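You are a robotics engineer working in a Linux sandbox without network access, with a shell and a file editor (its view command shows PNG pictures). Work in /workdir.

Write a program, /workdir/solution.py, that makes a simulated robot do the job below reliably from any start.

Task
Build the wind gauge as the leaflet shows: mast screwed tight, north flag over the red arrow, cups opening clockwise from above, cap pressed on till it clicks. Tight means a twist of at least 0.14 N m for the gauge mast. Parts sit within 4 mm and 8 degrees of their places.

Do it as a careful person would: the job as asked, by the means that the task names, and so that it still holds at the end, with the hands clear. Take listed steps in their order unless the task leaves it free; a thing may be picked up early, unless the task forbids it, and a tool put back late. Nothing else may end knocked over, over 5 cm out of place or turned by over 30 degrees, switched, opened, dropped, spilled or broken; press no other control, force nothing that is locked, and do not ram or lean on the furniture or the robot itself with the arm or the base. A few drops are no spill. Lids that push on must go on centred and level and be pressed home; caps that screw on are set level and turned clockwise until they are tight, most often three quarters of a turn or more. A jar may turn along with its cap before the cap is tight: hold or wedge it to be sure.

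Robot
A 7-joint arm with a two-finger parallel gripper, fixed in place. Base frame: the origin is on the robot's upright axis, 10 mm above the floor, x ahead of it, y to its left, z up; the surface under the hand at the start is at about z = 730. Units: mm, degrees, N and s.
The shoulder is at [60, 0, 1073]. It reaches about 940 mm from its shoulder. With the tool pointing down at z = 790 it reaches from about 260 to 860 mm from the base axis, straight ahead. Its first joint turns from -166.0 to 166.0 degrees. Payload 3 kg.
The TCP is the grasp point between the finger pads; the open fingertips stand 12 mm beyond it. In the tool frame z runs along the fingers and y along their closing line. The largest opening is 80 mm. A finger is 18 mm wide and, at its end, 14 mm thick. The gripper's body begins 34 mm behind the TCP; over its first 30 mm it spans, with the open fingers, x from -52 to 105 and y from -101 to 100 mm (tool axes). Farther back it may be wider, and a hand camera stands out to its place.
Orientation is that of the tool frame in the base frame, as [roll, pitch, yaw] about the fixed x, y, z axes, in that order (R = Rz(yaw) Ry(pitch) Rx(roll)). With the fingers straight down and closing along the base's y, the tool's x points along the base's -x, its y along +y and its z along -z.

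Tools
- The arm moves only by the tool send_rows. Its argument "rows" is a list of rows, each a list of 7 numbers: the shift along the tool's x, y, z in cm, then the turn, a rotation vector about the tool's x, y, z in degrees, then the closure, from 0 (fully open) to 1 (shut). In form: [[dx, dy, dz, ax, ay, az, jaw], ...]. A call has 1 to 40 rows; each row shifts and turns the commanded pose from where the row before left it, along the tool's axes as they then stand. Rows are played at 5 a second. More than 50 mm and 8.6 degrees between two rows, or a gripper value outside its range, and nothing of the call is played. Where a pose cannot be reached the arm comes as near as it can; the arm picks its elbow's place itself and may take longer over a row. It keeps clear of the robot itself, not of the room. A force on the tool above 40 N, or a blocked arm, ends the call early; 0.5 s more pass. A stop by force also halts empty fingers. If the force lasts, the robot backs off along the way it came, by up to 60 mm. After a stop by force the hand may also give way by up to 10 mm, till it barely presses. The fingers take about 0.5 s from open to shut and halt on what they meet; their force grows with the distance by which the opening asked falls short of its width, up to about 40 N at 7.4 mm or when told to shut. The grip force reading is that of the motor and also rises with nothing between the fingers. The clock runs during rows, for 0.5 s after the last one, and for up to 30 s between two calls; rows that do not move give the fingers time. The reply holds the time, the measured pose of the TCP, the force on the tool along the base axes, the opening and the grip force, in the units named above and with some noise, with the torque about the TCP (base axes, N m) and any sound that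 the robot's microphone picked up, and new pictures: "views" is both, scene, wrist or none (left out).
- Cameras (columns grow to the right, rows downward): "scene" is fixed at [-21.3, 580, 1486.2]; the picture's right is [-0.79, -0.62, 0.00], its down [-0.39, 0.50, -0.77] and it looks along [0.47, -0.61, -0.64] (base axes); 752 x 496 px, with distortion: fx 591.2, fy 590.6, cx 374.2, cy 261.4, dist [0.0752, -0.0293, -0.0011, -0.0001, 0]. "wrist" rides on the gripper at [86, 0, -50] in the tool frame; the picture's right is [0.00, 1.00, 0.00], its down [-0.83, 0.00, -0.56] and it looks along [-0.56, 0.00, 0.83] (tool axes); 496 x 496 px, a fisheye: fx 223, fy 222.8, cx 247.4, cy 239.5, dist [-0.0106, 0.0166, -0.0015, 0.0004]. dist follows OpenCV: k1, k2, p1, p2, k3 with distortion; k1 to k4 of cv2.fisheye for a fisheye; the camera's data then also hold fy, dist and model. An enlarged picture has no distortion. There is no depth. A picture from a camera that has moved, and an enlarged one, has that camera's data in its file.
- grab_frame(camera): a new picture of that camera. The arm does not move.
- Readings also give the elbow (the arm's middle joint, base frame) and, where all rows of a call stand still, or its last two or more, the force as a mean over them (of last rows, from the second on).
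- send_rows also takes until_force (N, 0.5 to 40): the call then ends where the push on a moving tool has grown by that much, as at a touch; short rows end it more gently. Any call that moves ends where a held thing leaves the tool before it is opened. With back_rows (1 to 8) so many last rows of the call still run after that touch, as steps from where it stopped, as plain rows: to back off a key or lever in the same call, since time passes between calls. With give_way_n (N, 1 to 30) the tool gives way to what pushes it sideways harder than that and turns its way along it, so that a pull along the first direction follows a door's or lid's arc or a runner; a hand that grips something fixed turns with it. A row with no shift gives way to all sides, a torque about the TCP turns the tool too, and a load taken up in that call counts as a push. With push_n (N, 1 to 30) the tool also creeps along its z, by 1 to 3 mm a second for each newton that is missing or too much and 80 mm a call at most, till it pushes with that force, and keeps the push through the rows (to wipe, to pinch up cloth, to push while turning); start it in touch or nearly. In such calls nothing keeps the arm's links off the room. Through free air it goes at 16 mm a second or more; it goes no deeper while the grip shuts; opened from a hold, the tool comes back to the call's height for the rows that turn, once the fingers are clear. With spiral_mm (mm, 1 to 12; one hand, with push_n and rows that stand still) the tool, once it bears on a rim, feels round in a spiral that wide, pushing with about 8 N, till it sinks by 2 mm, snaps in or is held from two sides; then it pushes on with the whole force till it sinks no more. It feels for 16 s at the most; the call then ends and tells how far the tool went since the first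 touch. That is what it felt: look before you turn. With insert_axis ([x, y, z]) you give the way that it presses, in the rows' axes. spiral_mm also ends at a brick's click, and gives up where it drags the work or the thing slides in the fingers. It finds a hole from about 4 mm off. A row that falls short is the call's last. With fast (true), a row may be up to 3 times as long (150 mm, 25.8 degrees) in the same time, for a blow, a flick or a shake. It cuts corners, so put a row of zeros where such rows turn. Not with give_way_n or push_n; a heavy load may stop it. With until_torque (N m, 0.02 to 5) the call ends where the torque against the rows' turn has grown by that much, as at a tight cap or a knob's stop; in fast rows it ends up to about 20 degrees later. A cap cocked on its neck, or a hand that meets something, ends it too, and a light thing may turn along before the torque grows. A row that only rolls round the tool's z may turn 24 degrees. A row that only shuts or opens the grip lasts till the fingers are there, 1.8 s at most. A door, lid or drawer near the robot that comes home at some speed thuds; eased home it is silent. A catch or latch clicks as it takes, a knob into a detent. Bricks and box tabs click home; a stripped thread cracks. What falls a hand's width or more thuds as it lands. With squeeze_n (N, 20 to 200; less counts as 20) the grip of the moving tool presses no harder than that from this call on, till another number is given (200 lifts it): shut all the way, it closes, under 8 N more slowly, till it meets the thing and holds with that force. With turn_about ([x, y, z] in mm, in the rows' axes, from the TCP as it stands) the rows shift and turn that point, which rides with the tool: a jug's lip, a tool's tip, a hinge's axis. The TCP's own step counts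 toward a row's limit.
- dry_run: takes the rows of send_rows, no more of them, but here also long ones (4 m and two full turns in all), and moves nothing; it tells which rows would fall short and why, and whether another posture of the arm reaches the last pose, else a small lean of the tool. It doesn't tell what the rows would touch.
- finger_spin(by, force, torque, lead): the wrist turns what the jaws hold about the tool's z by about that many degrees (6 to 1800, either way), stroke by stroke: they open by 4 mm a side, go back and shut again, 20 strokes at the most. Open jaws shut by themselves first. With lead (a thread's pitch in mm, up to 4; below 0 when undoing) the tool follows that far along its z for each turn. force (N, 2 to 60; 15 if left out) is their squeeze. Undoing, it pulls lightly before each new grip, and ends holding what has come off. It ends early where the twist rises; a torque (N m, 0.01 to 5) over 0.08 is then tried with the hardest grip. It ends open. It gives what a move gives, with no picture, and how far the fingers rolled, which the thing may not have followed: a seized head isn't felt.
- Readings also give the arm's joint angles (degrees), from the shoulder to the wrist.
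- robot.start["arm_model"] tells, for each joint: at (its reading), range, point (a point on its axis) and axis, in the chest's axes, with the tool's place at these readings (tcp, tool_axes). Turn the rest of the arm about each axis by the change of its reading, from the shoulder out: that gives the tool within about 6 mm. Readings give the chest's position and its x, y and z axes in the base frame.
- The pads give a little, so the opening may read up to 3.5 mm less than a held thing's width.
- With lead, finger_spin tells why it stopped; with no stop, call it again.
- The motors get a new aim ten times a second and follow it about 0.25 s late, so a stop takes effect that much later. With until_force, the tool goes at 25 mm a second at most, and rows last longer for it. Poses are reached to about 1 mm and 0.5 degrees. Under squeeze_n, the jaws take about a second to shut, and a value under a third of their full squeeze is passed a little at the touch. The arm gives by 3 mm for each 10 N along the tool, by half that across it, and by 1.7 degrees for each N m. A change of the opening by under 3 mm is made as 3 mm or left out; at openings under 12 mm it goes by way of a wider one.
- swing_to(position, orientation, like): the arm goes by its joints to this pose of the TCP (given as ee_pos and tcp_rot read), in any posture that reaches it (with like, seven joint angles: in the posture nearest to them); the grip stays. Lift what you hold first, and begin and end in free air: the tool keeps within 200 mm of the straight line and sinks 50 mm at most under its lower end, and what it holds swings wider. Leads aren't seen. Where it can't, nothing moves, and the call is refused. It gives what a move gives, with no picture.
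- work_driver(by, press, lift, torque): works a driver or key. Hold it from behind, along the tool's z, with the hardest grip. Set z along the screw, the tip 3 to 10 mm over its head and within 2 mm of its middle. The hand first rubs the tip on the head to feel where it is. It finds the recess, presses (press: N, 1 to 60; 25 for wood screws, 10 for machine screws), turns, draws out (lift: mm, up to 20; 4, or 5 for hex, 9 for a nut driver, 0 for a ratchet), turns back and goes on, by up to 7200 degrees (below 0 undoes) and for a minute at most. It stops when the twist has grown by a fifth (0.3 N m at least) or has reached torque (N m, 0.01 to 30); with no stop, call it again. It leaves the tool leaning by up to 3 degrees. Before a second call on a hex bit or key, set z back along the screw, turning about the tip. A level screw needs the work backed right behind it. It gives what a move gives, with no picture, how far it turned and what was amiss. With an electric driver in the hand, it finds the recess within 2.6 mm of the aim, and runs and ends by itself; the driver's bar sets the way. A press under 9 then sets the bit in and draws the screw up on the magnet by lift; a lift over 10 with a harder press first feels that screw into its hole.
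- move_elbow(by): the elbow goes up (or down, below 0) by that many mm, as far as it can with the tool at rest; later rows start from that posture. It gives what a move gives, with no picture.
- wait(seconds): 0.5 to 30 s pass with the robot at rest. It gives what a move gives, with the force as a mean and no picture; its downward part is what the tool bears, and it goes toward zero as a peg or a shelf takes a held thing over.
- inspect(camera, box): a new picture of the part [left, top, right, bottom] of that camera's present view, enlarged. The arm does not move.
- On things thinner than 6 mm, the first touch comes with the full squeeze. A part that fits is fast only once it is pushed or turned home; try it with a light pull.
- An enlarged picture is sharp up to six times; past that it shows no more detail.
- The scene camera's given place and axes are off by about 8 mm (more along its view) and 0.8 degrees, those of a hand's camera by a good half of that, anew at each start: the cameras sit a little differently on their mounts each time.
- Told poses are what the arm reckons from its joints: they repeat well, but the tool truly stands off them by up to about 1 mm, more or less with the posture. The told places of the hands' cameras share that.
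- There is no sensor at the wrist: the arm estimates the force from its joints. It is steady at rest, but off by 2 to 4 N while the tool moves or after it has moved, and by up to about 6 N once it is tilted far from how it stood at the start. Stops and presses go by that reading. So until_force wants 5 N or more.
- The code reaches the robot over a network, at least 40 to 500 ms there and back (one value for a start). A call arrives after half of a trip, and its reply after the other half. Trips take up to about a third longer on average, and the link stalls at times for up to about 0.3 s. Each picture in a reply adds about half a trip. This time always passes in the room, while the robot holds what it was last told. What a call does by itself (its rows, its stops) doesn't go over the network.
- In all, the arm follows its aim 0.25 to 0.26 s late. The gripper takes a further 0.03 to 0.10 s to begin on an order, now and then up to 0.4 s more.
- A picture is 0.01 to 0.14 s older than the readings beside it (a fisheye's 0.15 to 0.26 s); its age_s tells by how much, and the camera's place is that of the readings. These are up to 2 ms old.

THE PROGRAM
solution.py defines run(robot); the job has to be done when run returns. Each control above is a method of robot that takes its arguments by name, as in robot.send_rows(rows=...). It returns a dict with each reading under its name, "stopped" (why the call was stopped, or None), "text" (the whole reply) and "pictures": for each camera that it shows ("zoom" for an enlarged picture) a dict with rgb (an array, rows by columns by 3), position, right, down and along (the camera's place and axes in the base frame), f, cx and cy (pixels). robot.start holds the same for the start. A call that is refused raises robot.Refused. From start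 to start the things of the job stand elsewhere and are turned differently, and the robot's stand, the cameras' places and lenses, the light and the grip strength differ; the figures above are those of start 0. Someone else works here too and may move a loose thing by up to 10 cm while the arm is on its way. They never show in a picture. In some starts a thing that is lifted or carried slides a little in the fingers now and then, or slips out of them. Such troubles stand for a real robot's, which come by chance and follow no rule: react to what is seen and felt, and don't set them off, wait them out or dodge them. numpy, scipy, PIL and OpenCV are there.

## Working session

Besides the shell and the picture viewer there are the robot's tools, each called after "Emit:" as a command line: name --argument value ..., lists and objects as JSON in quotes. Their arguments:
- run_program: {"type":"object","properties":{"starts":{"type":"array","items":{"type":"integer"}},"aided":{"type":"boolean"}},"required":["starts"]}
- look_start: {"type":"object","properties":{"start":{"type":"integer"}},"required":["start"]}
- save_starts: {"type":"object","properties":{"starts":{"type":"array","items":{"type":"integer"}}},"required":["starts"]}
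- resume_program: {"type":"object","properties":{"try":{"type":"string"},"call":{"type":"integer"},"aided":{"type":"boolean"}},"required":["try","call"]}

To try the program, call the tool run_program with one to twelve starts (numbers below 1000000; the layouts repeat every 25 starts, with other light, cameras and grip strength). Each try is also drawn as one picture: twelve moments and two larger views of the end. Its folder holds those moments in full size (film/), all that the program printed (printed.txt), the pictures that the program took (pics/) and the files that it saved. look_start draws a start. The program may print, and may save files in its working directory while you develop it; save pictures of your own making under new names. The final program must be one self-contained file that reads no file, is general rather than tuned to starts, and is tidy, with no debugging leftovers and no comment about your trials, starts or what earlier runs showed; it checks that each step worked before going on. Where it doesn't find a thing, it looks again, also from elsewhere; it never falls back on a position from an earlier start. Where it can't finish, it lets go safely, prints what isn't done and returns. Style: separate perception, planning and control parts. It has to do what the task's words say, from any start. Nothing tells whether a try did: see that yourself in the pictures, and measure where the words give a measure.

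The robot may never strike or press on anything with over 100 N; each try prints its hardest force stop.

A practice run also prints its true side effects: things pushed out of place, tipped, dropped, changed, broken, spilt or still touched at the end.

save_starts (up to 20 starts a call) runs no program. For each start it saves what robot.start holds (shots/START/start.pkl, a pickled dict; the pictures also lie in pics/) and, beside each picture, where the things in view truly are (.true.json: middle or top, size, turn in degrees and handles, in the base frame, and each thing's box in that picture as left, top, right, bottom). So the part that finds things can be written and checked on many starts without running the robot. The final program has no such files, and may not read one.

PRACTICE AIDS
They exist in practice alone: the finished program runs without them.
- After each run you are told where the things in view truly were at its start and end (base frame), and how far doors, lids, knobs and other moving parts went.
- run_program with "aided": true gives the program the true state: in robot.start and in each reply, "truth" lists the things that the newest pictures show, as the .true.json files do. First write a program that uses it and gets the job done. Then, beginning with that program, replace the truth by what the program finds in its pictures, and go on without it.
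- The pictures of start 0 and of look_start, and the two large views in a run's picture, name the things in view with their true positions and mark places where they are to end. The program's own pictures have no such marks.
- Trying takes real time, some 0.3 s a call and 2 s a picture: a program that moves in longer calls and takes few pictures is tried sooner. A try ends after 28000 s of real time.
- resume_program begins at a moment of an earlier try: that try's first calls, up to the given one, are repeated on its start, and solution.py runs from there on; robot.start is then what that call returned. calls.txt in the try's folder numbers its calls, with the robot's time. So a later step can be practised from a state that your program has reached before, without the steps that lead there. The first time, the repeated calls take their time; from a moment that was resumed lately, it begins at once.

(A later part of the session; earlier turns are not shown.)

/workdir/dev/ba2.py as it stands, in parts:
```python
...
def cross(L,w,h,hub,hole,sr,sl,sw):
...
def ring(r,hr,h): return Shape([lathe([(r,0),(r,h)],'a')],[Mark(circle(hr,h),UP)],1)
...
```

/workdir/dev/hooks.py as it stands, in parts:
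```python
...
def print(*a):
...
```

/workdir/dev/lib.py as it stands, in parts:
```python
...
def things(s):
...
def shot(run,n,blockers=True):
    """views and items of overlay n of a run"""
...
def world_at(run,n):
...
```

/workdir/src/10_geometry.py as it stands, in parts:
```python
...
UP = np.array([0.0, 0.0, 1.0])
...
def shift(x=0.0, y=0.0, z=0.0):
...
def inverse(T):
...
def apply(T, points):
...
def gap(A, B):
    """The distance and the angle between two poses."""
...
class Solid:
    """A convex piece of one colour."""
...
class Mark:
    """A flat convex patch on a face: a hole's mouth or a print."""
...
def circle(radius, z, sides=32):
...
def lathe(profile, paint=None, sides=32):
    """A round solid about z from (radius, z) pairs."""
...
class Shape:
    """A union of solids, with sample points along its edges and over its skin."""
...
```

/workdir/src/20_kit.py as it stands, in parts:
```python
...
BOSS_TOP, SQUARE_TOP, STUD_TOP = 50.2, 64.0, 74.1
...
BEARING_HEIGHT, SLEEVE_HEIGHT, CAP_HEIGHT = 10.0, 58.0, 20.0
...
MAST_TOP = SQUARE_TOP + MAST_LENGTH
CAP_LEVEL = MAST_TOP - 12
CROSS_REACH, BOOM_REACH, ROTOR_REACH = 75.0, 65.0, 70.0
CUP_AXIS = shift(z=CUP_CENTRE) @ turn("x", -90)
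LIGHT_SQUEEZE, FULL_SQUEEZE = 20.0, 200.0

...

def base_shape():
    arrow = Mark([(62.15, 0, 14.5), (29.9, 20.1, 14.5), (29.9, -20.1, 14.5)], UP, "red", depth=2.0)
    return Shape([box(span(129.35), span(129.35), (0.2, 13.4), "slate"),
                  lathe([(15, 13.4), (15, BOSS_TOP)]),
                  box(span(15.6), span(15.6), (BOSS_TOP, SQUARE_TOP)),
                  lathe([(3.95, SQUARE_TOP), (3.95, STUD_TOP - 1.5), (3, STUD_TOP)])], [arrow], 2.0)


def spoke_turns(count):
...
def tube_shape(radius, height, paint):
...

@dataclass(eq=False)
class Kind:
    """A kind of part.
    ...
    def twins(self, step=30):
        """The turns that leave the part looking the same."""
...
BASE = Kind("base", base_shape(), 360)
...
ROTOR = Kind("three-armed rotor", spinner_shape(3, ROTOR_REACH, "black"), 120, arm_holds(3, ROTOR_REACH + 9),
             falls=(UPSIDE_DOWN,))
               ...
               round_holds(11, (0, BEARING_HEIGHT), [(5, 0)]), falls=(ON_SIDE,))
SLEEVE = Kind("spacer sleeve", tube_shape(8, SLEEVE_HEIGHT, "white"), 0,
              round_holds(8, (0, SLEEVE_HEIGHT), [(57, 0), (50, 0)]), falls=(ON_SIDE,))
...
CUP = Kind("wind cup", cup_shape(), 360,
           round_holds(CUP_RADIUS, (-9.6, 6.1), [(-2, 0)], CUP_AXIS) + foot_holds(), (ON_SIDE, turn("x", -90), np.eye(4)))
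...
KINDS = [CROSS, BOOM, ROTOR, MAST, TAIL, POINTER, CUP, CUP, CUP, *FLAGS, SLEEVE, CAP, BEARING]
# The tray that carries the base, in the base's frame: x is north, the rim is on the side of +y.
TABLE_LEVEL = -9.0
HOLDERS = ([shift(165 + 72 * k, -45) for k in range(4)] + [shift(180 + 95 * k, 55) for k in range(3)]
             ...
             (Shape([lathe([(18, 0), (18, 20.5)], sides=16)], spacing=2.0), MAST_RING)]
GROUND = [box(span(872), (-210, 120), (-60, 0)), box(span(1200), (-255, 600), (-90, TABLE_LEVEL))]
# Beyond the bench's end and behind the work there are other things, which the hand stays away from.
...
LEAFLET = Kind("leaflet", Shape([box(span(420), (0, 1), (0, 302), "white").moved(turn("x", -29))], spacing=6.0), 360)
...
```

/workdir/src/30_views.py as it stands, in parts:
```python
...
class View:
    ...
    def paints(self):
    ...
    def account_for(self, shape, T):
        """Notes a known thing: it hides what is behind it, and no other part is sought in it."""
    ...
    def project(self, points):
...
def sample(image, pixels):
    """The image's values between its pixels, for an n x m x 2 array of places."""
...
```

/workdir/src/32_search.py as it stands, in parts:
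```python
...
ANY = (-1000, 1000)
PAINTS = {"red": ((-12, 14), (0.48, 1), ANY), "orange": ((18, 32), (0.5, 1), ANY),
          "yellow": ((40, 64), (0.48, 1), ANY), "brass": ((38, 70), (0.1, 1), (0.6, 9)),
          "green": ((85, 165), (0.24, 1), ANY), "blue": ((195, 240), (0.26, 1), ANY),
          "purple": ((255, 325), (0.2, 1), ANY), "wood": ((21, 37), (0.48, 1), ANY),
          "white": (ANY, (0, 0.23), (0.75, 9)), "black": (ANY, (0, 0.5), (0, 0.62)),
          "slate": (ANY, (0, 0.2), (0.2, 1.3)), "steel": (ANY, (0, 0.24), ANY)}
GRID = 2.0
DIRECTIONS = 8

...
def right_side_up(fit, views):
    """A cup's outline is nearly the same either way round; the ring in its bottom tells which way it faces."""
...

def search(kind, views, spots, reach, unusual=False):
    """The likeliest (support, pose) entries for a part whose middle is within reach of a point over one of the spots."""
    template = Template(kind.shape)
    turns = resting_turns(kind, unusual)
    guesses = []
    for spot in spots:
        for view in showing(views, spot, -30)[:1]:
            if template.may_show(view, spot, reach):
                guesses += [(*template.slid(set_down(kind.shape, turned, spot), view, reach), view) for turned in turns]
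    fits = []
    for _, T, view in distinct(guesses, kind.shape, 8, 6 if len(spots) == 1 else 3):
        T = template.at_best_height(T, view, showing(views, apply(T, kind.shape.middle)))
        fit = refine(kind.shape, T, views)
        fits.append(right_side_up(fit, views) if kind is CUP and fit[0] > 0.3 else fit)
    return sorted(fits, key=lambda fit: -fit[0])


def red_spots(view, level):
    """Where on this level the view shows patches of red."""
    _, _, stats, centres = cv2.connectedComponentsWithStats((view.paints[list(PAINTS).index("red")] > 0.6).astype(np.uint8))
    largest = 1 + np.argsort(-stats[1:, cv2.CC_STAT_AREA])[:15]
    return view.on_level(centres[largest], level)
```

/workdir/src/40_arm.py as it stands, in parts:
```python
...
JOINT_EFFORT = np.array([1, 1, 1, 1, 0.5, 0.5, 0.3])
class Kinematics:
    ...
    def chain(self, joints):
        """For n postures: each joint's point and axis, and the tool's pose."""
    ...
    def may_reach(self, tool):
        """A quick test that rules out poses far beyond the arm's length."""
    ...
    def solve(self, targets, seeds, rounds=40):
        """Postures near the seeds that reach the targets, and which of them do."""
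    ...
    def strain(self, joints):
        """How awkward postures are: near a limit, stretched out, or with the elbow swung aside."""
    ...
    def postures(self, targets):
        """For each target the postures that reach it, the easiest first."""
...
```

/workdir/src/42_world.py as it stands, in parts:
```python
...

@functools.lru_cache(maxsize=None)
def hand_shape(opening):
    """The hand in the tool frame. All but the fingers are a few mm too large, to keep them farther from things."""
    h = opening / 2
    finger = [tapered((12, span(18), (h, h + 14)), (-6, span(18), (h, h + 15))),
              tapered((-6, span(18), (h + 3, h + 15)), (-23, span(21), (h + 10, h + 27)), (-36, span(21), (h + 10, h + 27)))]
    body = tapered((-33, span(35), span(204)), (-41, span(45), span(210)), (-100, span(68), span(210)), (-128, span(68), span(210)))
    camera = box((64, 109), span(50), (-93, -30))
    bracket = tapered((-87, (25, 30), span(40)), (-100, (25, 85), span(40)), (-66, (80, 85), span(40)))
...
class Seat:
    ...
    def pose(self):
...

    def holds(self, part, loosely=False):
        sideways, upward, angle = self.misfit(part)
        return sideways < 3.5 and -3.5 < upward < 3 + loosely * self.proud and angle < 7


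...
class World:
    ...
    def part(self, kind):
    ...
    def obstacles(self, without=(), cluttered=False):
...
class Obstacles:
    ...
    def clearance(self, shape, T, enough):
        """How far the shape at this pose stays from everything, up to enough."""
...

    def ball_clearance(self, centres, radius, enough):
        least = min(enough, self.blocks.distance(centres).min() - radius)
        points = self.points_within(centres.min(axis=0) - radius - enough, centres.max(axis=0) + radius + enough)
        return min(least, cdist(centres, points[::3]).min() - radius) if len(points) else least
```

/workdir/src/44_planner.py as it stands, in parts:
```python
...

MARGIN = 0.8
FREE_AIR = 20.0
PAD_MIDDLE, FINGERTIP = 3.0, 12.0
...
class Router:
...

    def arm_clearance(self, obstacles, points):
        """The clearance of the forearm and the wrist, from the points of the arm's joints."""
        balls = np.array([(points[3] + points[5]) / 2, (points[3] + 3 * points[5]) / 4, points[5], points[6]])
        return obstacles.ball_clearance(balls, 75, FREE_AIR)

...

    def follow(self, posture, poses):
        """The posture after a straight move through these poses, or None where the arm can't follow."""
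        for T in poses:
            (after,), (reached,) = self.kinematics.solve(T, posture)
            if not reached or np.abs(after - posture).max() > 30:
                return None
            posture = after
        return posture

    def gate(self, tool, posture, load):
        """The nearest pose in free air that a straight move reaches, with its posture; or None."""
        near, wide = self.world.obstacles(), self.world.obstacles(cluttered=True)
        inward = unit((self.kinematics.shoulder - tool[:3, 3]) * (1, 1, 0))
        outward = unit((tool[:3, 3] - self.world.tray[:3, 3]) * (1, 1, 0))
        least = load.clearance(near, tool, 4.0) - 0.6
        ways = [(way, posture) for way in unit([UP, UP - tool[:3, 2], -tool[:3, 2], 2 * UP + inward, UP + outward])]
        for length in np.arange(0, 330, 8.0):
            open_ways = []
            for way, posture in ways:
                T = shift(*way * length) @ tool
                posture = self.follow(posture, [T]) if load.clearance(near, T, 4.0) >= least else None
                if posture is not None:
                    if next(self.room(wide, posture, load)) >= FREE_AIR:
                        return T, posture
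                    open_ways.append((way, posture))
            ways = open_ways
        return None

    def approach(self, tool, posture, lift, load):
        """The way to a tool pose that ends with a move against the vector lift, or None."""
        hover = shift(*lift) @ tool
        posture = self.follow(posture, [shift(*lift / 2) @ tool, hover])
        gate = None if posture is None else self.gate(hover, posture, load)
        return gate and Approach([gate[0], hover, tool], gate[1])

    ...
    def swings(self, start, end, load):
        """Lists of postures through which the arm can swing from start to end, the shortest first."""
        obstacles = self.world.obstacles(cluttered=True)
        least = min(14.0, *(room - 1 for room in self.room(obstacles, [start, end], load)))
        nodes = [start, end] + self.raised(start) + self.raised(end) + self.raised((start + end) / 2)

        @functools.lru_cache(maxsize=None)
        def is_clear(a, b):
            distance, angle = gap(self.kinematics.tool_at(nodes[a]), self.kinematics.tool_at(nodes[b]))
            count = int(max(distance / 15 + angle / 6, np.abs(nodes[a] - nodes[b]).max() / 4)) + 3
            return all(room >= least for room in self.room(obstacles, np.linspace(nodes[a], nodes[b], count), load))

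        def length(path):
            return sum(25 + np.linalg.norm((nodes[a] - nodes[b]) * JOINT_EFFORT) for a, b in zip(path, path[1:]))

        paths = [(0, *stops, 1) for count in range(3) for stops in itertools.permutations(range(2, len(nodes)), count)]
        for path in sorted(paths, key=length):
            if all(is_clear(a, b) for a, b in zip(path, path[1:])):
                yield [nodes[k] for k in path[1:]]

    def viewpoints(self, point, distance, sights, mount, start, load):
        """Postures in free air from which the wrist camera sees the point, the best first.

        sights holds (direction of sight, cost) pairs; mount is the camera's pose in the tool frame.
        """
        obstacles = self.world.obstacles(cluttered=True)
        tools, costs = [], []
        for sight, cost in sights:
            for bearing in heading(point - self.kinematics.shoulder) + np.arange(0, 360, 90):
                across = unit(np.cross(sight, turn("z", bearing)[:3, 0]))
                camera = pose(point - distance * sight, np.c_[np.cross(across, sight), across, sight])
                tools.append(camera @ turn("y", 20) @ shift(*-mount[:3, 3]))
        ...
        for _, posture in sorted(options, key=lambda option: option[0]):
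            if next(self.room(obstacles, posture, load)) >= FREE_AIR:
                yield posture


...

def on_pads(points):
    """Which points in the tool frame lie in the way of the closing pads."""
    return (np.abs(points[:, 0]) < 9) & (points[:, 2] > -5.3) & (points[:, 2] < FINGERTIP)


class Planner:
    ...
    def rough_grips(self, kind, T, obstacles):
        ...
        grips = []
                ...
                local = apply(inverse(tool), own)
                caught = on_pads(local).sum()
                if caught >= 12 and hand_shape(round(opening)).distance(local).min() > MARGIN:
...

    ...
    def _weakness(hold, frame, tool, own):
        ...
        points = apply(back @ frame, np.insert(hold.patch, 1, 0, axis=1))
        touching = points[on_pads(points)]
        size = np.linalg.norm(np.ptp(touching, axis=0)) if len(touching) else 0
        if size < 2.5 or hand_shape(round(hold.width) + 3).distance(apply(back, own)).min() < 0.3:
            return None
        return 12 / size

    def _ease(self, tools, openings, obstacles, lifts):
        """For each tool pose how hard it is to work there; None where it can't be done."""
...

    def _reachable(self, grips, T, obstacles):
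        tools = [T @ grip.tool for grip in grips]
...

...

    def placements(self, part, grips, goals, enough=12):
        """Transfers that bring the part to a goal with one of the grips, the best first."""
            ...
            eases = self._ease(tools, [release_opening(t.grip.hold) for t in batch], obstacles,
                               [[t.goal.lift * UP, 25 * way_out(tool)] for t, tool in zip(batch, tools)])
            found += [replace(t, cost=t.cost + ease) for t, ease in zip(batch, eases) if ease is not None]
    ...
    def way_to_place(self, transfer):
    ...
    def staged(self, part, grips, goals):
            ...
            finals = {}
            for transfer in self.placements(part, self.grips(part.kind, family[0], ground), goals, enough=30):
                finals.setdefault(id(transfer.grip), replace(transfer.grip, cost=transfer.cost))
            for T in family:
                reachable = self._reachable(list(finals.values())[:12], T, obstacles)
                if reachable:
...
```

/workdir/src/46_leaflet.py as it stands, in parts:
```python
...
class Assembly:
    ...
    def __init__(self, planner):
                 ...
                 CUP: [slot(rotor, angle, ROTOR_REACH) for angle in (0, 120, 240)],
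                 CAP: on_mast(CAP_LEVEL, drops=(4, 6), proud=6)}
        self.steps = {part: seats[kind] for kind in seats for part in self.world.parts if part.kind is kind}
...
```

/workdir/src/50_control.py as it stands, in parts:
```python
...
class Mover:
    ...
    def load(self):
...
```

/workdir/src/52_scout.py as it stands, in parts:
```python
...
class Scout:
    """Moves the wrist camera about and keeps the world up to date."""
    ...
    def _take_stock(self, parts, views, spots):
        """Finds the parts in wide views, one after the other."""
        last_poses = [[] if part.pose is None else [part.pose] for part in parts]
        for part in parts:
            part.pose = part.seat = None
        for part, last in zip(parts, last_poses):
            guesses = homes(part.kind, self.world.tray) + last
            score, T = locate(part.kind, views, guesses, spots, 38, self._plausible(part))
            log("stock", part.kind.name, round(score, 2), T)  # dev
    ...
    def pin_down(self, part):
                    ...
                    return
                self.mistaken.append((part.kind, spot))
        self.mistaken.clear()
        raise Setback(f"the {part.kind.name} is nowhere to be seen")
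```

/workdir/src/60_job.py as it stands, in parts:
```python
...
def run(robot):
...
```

```bash
cd /workdir && cat > dev/ed.py <<'EOF'
def sub(f, a, b, n=1):
    p='/workdir/'+(f if '/' in f else 'src/'+f); s=open(p).read()
    assert s.count(a)>=1 and (n==0 or s.count(a)==n), (f, a, s.count(a))
    open(p,'w').write(s.replace(a,b))
def between(f, a, b, new):
    """replace from the start of a up to (not including) b"""
    p='/workdir/'+(f if '/' in f else 'src/'+f); s=open(p).read()
    assert s.count(a)==1,(f,a,s.count(a))
    i=s.index(a); j=len(s) if b is None else s.index(b,i+1)
    open(p,'w').write(s[:i]+new+s[j:])
EOF
git init -q . 2>/dev/null; printf 'runs\nshots\npics\nstart0\n__pycache__\n' > .gitignore; git add -A >/dev/null 2>&1; git -c user.name=a -c user.email=a@b commit -qm "first full" ; python3 - <<'EOF'
exec(open('/workdir/dev/ed.py').read())
# kit
sub('20_kit.py','CAP_LEVEL = MAST_TOP - 12','CAP_LEVEL = MAST_TOP - 9.4')
sub('20_kit.py','''def base_shape():
    arrow = Mark([(62.15, 0, 14.5), (29.9, 20.1, 14.5), (29.9, -20.1, 14.5)], UP, "red", depth=2.0)
''','''def base_shape():
''')
sub('20_kit.py','(3, STUD_TOP)])], [arrow], 2.0)','(3, STUD_TOP)])], [ARROW], 2.0)')
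sub('20_kit.py','LIGHT_SQUEEZE, FULL','ARROW = Mark([(62.15, 0, 14.5), (29.9, 20.1, 14.5), (29.9, -20.1, 14.5)], UP, "red", depth=2.0)\nLIGHT_SQUEEZE, FULL')
sub('20_kit.py','tube_shape(8, SLEEVE_HEIGHT, "white")','tube_shape(8, SLEEVE_HEIGHT, "pale")')
sub('20_kit.py','TABLE_LEVEL = -9.0','TABLE_LEVEL, TRAY_FRONT = -9.0, -210.0')
sub('20_kit.py','(-210, 120)','(TRAY_FRONT, 120)')
sub('32_search.py','''"white": (ANY, (0, 0.23), (0.75, 9)), "black": (ANY, (0, 0.5), (0, 0.62)),
          "slate"''','''"white": (ANY, (0, 0.26), (0.75, 9)), "pale": (ANY, (0, 0.4), (0.6, 9)),
          "black": (ANY, (0, 0.5), (0, 0.62)), "slate"''')
sub('32_search.py','''def search(kind, views''','''def arrow_north(fit, views):
    """The base's outline is the same after each quarter turn; the red arrow tells which way it faces."""
    marks = BASE.shape.skin[BASE.shape.skin_paint == ARROW.paint]

    def redness(T):
        return max(sample(view.paints[RED], view.project(apply(T, marks))[None]).mean() for view in views)

    T = max((fit[1] @ quarter for quarter in spoke_turns(4)), key=redness)
    return fit[0] * min(1.0, 2 * redness(T)), T


def search(kind, views''')
sub('32_search.py','''        fits.append(right_side_up(fit, views) if kind is CUP and fit[0] > 0.3 else fit)
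''','''        disambiguate = {CUP: right_side_up, BASE: arrow_north}.get(kind)
        fits.append(disambiguate(fit, views) if disambiguate and fit[0] > 0.3 else fit)
''')
sub('32_search.py','view.paints[list(PAINTS).index("red")]','view.paints[RED]')
sub('32_search.py','GRID = 2.0\n','RED = list(PAINTS).index("red")\nGRID = 2.0\n')
# world
sub('42_world.py','''@dataclass(eq=False)
class Part:''','''def ring(radius, y):
    return [(x, y, z) for x, z, _ in circle(radius, 0, 12)]


# The arm's links about the wrist's bend, whose axis is y; z runs along the forearm or along the tool.
FOREARM = Shape([Solid(circle(56, -265, 12) + circle(56, -210, 12) + ring(50, 40) + ring(48, 110) + ring(35, 130)),
                 lathe([(60, -384), (56, -265)], sides=12)])
WRIST = Shape([Solid(ring(49, -45) + ring(49, 45) + [(x + 88, y, z) for x, y, z in circle(45, -82, 12) + circle(45, 51, 12)])])


@dataclass(eq=False)
class Part:''')
sub('42_world.py','''    def holds(self, part, loosely''','''    def aligned(self, part):
        """Of the part's poses that look alike, the one that is nearest to the place."""
        return min((part.pose @ twin for twin in part.kind.twins()), key=lambda T: gap(T, self.pose)[1])

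    def holds(self, part, loosely''')
between('42_world.py','\n    def ball_clearance',None,'')
# router
sub('44_planner.py','MARGIN = 0.8\n','MARGIN, ARM_MARGIN = 0.8, 12.0\n')
between('44_planner.py','    def arm_clearance','    def follow','''    def arm_room(self, obstacles, posture, enough):
        """By how much the forearm and the wrist exceed their margin, up to enough."""
        (points,), (axes,), _ = self.kinematics.chain(posture)
        forearm = pose(points[5], np.c_[np.cross(axes[5], axes[4]), axes[5], axes[4]])
        wrist = pose(points[5], np.c_[np.cross(axes[6], axes[5]), -axes[5], axes[6]])
        return obstacles.clearance(WRIST, wrist, obstacles.clearance(FOREARM, forearm, enough + ARM_MARGIN)) - ARM_MARGIN

    def room(self, obstacles, postures, load):
        """The clearance of the arm, the hand and its load in each posture, up to FREE_AIR."""
        return (self.arm_room(obstacles, posture, load.clearance(obstacles, tool, FREE_AIR))
                for posture, tool in zip(np.atleast_2d(postures), self.kinematics.chain(postures)[2]))

''')
sub('44_planner.py','''        least = load.clearance(near, tool, 4.0) - 0.6
''','''        least, least_for_arm = load.clearance(near, tool, 4.0) - 0.6, self.arm_room(near, posture, 0.0) - 2
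''')
sub('44_planner.py','''                if posture is not None:
                    if next(self.room(wide, posture, load)) >= FREE_AIR:''','''                if posture is not None and self.arm_room(near, posture, 0.0) >= least_for_arm:
                    if self.is_free(wide, posture, load):''')
sub('44_planner.py','''            if next(self.room(obstacles, posture, load)) >= FREE_AIR:
''','''            if self.is_free(obstacles, posture, load):
''')
sub('44_planner.py','''    def follow(self''','''    def is_free(self, obstacles, posture, load):
        return next(self.room(obstacles, posture, load)) > FREE_AIR - 0.01

    def follow(self''')
sub('44_planner.py','''        posture = self.follow(posture, [shift(*lift / 2) @ tool, hover])
        gate = None if posture is None else self.gate(hover, posture, load)
''','''        obstacles = self.world.obstacles()
        for share in np.linspace(0, 1, 4):
            posture = self.follow(posture, shift(*lift * share) @ tool)
            if posture is None or self.arm_room(obstacles, posture, 0.0) < -2:
                return None
        gate = self.gate(hover, posture, load)
''')
between('44_planner.py','    def follow(self','    def gate','''    def follow(self, posture, tool):
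        """The posture after a short straight move to this pose, or None where the arm can't follow."""
        (after,), (reached,) = self.kinematics.solve(tool, posture)
        return after if reached and np.abs(after - posture).max() < 30 else None

''')
sub('44_planner.py','self.follow(posture, [T])','self.follow(posture, T)')
sub('44_planner.py','''        """Lists of postures through which the arm can swing from start to end, the shortest first."""''','''        """Lists of postures through which the arm can swing from start to end, the best first: short, and with a load over the tray."""''')
sub('44_planner.py','''        def length(path):
            return sum(25 + np.linalg.norm((nodes[a] - nodes[b]) * JOINT_EFFORT) for a, b in zip(path, path[1:]))
''','''        @functools.lru_cache(maxsize=None)
        def cost(a, b):
            effort = 25 + np.linalg.norm((nodes[a] - nodes[b]) * JOINT_EFFORT)
            if load.shape is None:
                return effort
            places = apply(inverse(self.world.tray), self.kinematics.chain(np.linspace(nodes[a], nodes[b], 7))[2][:, :3, 3])
            return effort * (1 + np.maximum(TRAY_FRONT + 60 - places[:, 1], 0).mean() / 30)
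''')
sub('44_planner.py','sorted(paths, key=length)','sorted(paths, key=lambda path: sum(map(cost, path, path[1:])))')
# planner
sub('44_planner.py','''def on_pads(points):
    """Which points in the tool frame lie in the way of the closing pads."""
    return (np.abs(points[:, 0]) < 9) & (points[:, 2] > -5.3) & (points[:, 2] < FINGERTIP)
''','''def bite(points):
    """How far inside the pads' outline these points of the tool frame lie."""
    return np.minimum(9 - np.abs(points[:, 0]), np.minimum(points[:, 2] + 5.3, FINGERTIP - points[:, 2]))
''')
sub('44_planner.py','caught = on_pads(local).sum()','caught = np.sum(bite(local) > 0.5)')
sub('44_planner.py','''        touching = points[on_pads(points)]
        size = np.linalg.norm(np.ptp(touching, axis=0)) if len(touching) else 0
''','''        depths = bite(points)
        size = np.linalg.norm(np.ptp(points[depths > 0], axis=0)) if depths.max() > 1.5 else 0
''')
sub('44_planner.py','return 12 / size','return 12 / size + 2 / depths.max()')
between('44_planner.py','    def _ease','    def _reachable','''    def _ease(self, tools, openings, obstacles, lifts, margin=MARGIN - 0.2):
        """For each tool pose how hard it is to work there; None where it can't be done."""
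        results = [None] * len(tools)
        tight = {}
        for k, (tool, opening, moves) in enumerate(zip(tools, openings, lifts)):
            if tool[2, 2] < -0.08 - 0.04 * margin and self.kinematics.may_reach(tool):
                hand = hand_shape(round(opening))
                if obstacles.clearance(hand, tool, MARGIN) > margin:
                    steps = [shift(*move * share) @ tool for move in moves
                             for share in np.linspace(0, 1, int(np.linalg.norm(move) / 8) + 2)[1:]]
                    least = min(obstacles.clearance(hand, T, 4.0) for T in steps)
                    if least > margin:
                        tight[k] = (4 - least) / 4 + 2 * sum(np.all(np.less(gap(tool, T), (20, 18))) for T in self.shunned)
        for k, found in zip(tight, self.kinematics.postures([tools[k] for k in tight])):
            for posture in found:
                room = self.router.arm_room(obstacles, posture, 20.0)
                if room > margin:
                    results[k] = tight[k] + (20 - room) / 20 + self.kinematics.strain(posture)[0]
                    break
        return results

''')
sub('44_planner.py','def placements(self, part, grips, goals, enough=12):','def placements(self, part, grips, goals, enough=12, **options):')
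sub('44_planner.py','for t, tool in zip(batch, tools)])','for t, tool in zip(batch, tools)], **options)')
sub('44_planner.py','''                finals.setdefault(id(transfer.grip), replace(transfer.grip, cost=transfer.cost))
''','''                if len(finals) < 12 and id(transfer.grip) not in finals and self.way_to_place(transfer):
                    finals[id(transfer.grip)] = replace(transfer.grip, cost=transfer.cost)
''')
sub('44_planner.py','goals, enough=30):','goals, enough=30)[:40]:')
sub('44_planner.py','list(finals.values())[:12]','list(finals.values())')
sub('46_leaflet.py','drops=(4, 6), proud=6','drops=(2, 4), proud=2')
# scout
sub('52_scout.py','''        for part in parts:
            part.pose = part.seat = None
''','''        for part in parts:
            part.pose = part.seat = None
        for view in views if self.world.leaflet is not None else ():
            view.account_for(LEAFLET.shape, self.world.leaflet)
''')
sub('52_scout.py','''                self.mistaken.append((part.kind, spot))
        self.mistaken.clear()
''','''                self.mistaken = [*self.mistaken[-8:], (part.kind, spot)]
''')
EOF
cat > dev/surveytest.py <<'EOF'
exec(open('/workdir/dev/lib.py').read())
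from multiprocessing import Pool
def log(*a):pass
show_all=log
def f(run):
    s=int(run.split('start')[1]);W,K,R,P=world_at(run,0)
    n=[int(l.split('#')[1].split()[0]) for l in open(f'runs/{run}/log.txt') if '#' in l and 'stock' in l][0]
    V,_=shot(run,n);S=Scout.__new__(Scout);S.world=W;S.mistaken=[]
    for v in V:
        v.blockers=[b for b in v.blockers if not any(b[0] is k.shape for k in KINDS+[LEAFLET])]
    for p in W.parts:p.pose=None
    t=time.time();S._take_stock(W.parts,V,apply(W.tray, [(x, y, 0) for x in range(-560, 561, 70) for y in range(-225, 200, 70)]))
    bad=[]
    for p in W.parts:
        d=min(np.linalg.norm(p.middle-t_['centre']) for t_ in things(s)+[dict(name=p.kind.name,centre=(0,0,0))] if t_['name']==p.kind.name) if p.pose is not None else -1
        if not 0<=d<8 and not (p.kind is ROTOR and 0<d<35): bad.append((p.kind.name,round(d)))
    print(run,bad,'%.0fs'%(time.time()-t),flush=True)
Pool(2).map(f,sys.argv[1:],1)
EOF
python3 dev/surveytest.py 018_start8 018_start3 018_start0 018_start1
```

```text
018_start8 [('west flag', 13), ('spacer sleeve', 341)] 15s
018_start3 [('compass cross', 9), ('wind cup', 20), ('spacer sleeve', 76)] 18s
018_start1 [('wind cup', 17)] 15s
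018_start0 [('compass cross', 13)] 79sbash: git: command not found
```

```bash
cd /workdir && ls && wc -l src/*.py
```

```text
__pycache__
dev
pics
runs
shots
solution.py
src
start0
   242 src/10_geometry.py
   196 src/20_kit.py
   216 src/30_views.py
   251 src/32_search.py
    25 src/34_calibrate.py
    77 src/36_locate.py
   106 src/40_arm.py
   166 src/42_world.py
   408 src/44_planner.py
    86 src/46_leaflet.py
   158 src/50_control.py
   243 src/52_scout.py
   229 src/54_handler.py
   122 src/60_job.py
  2525 total
```

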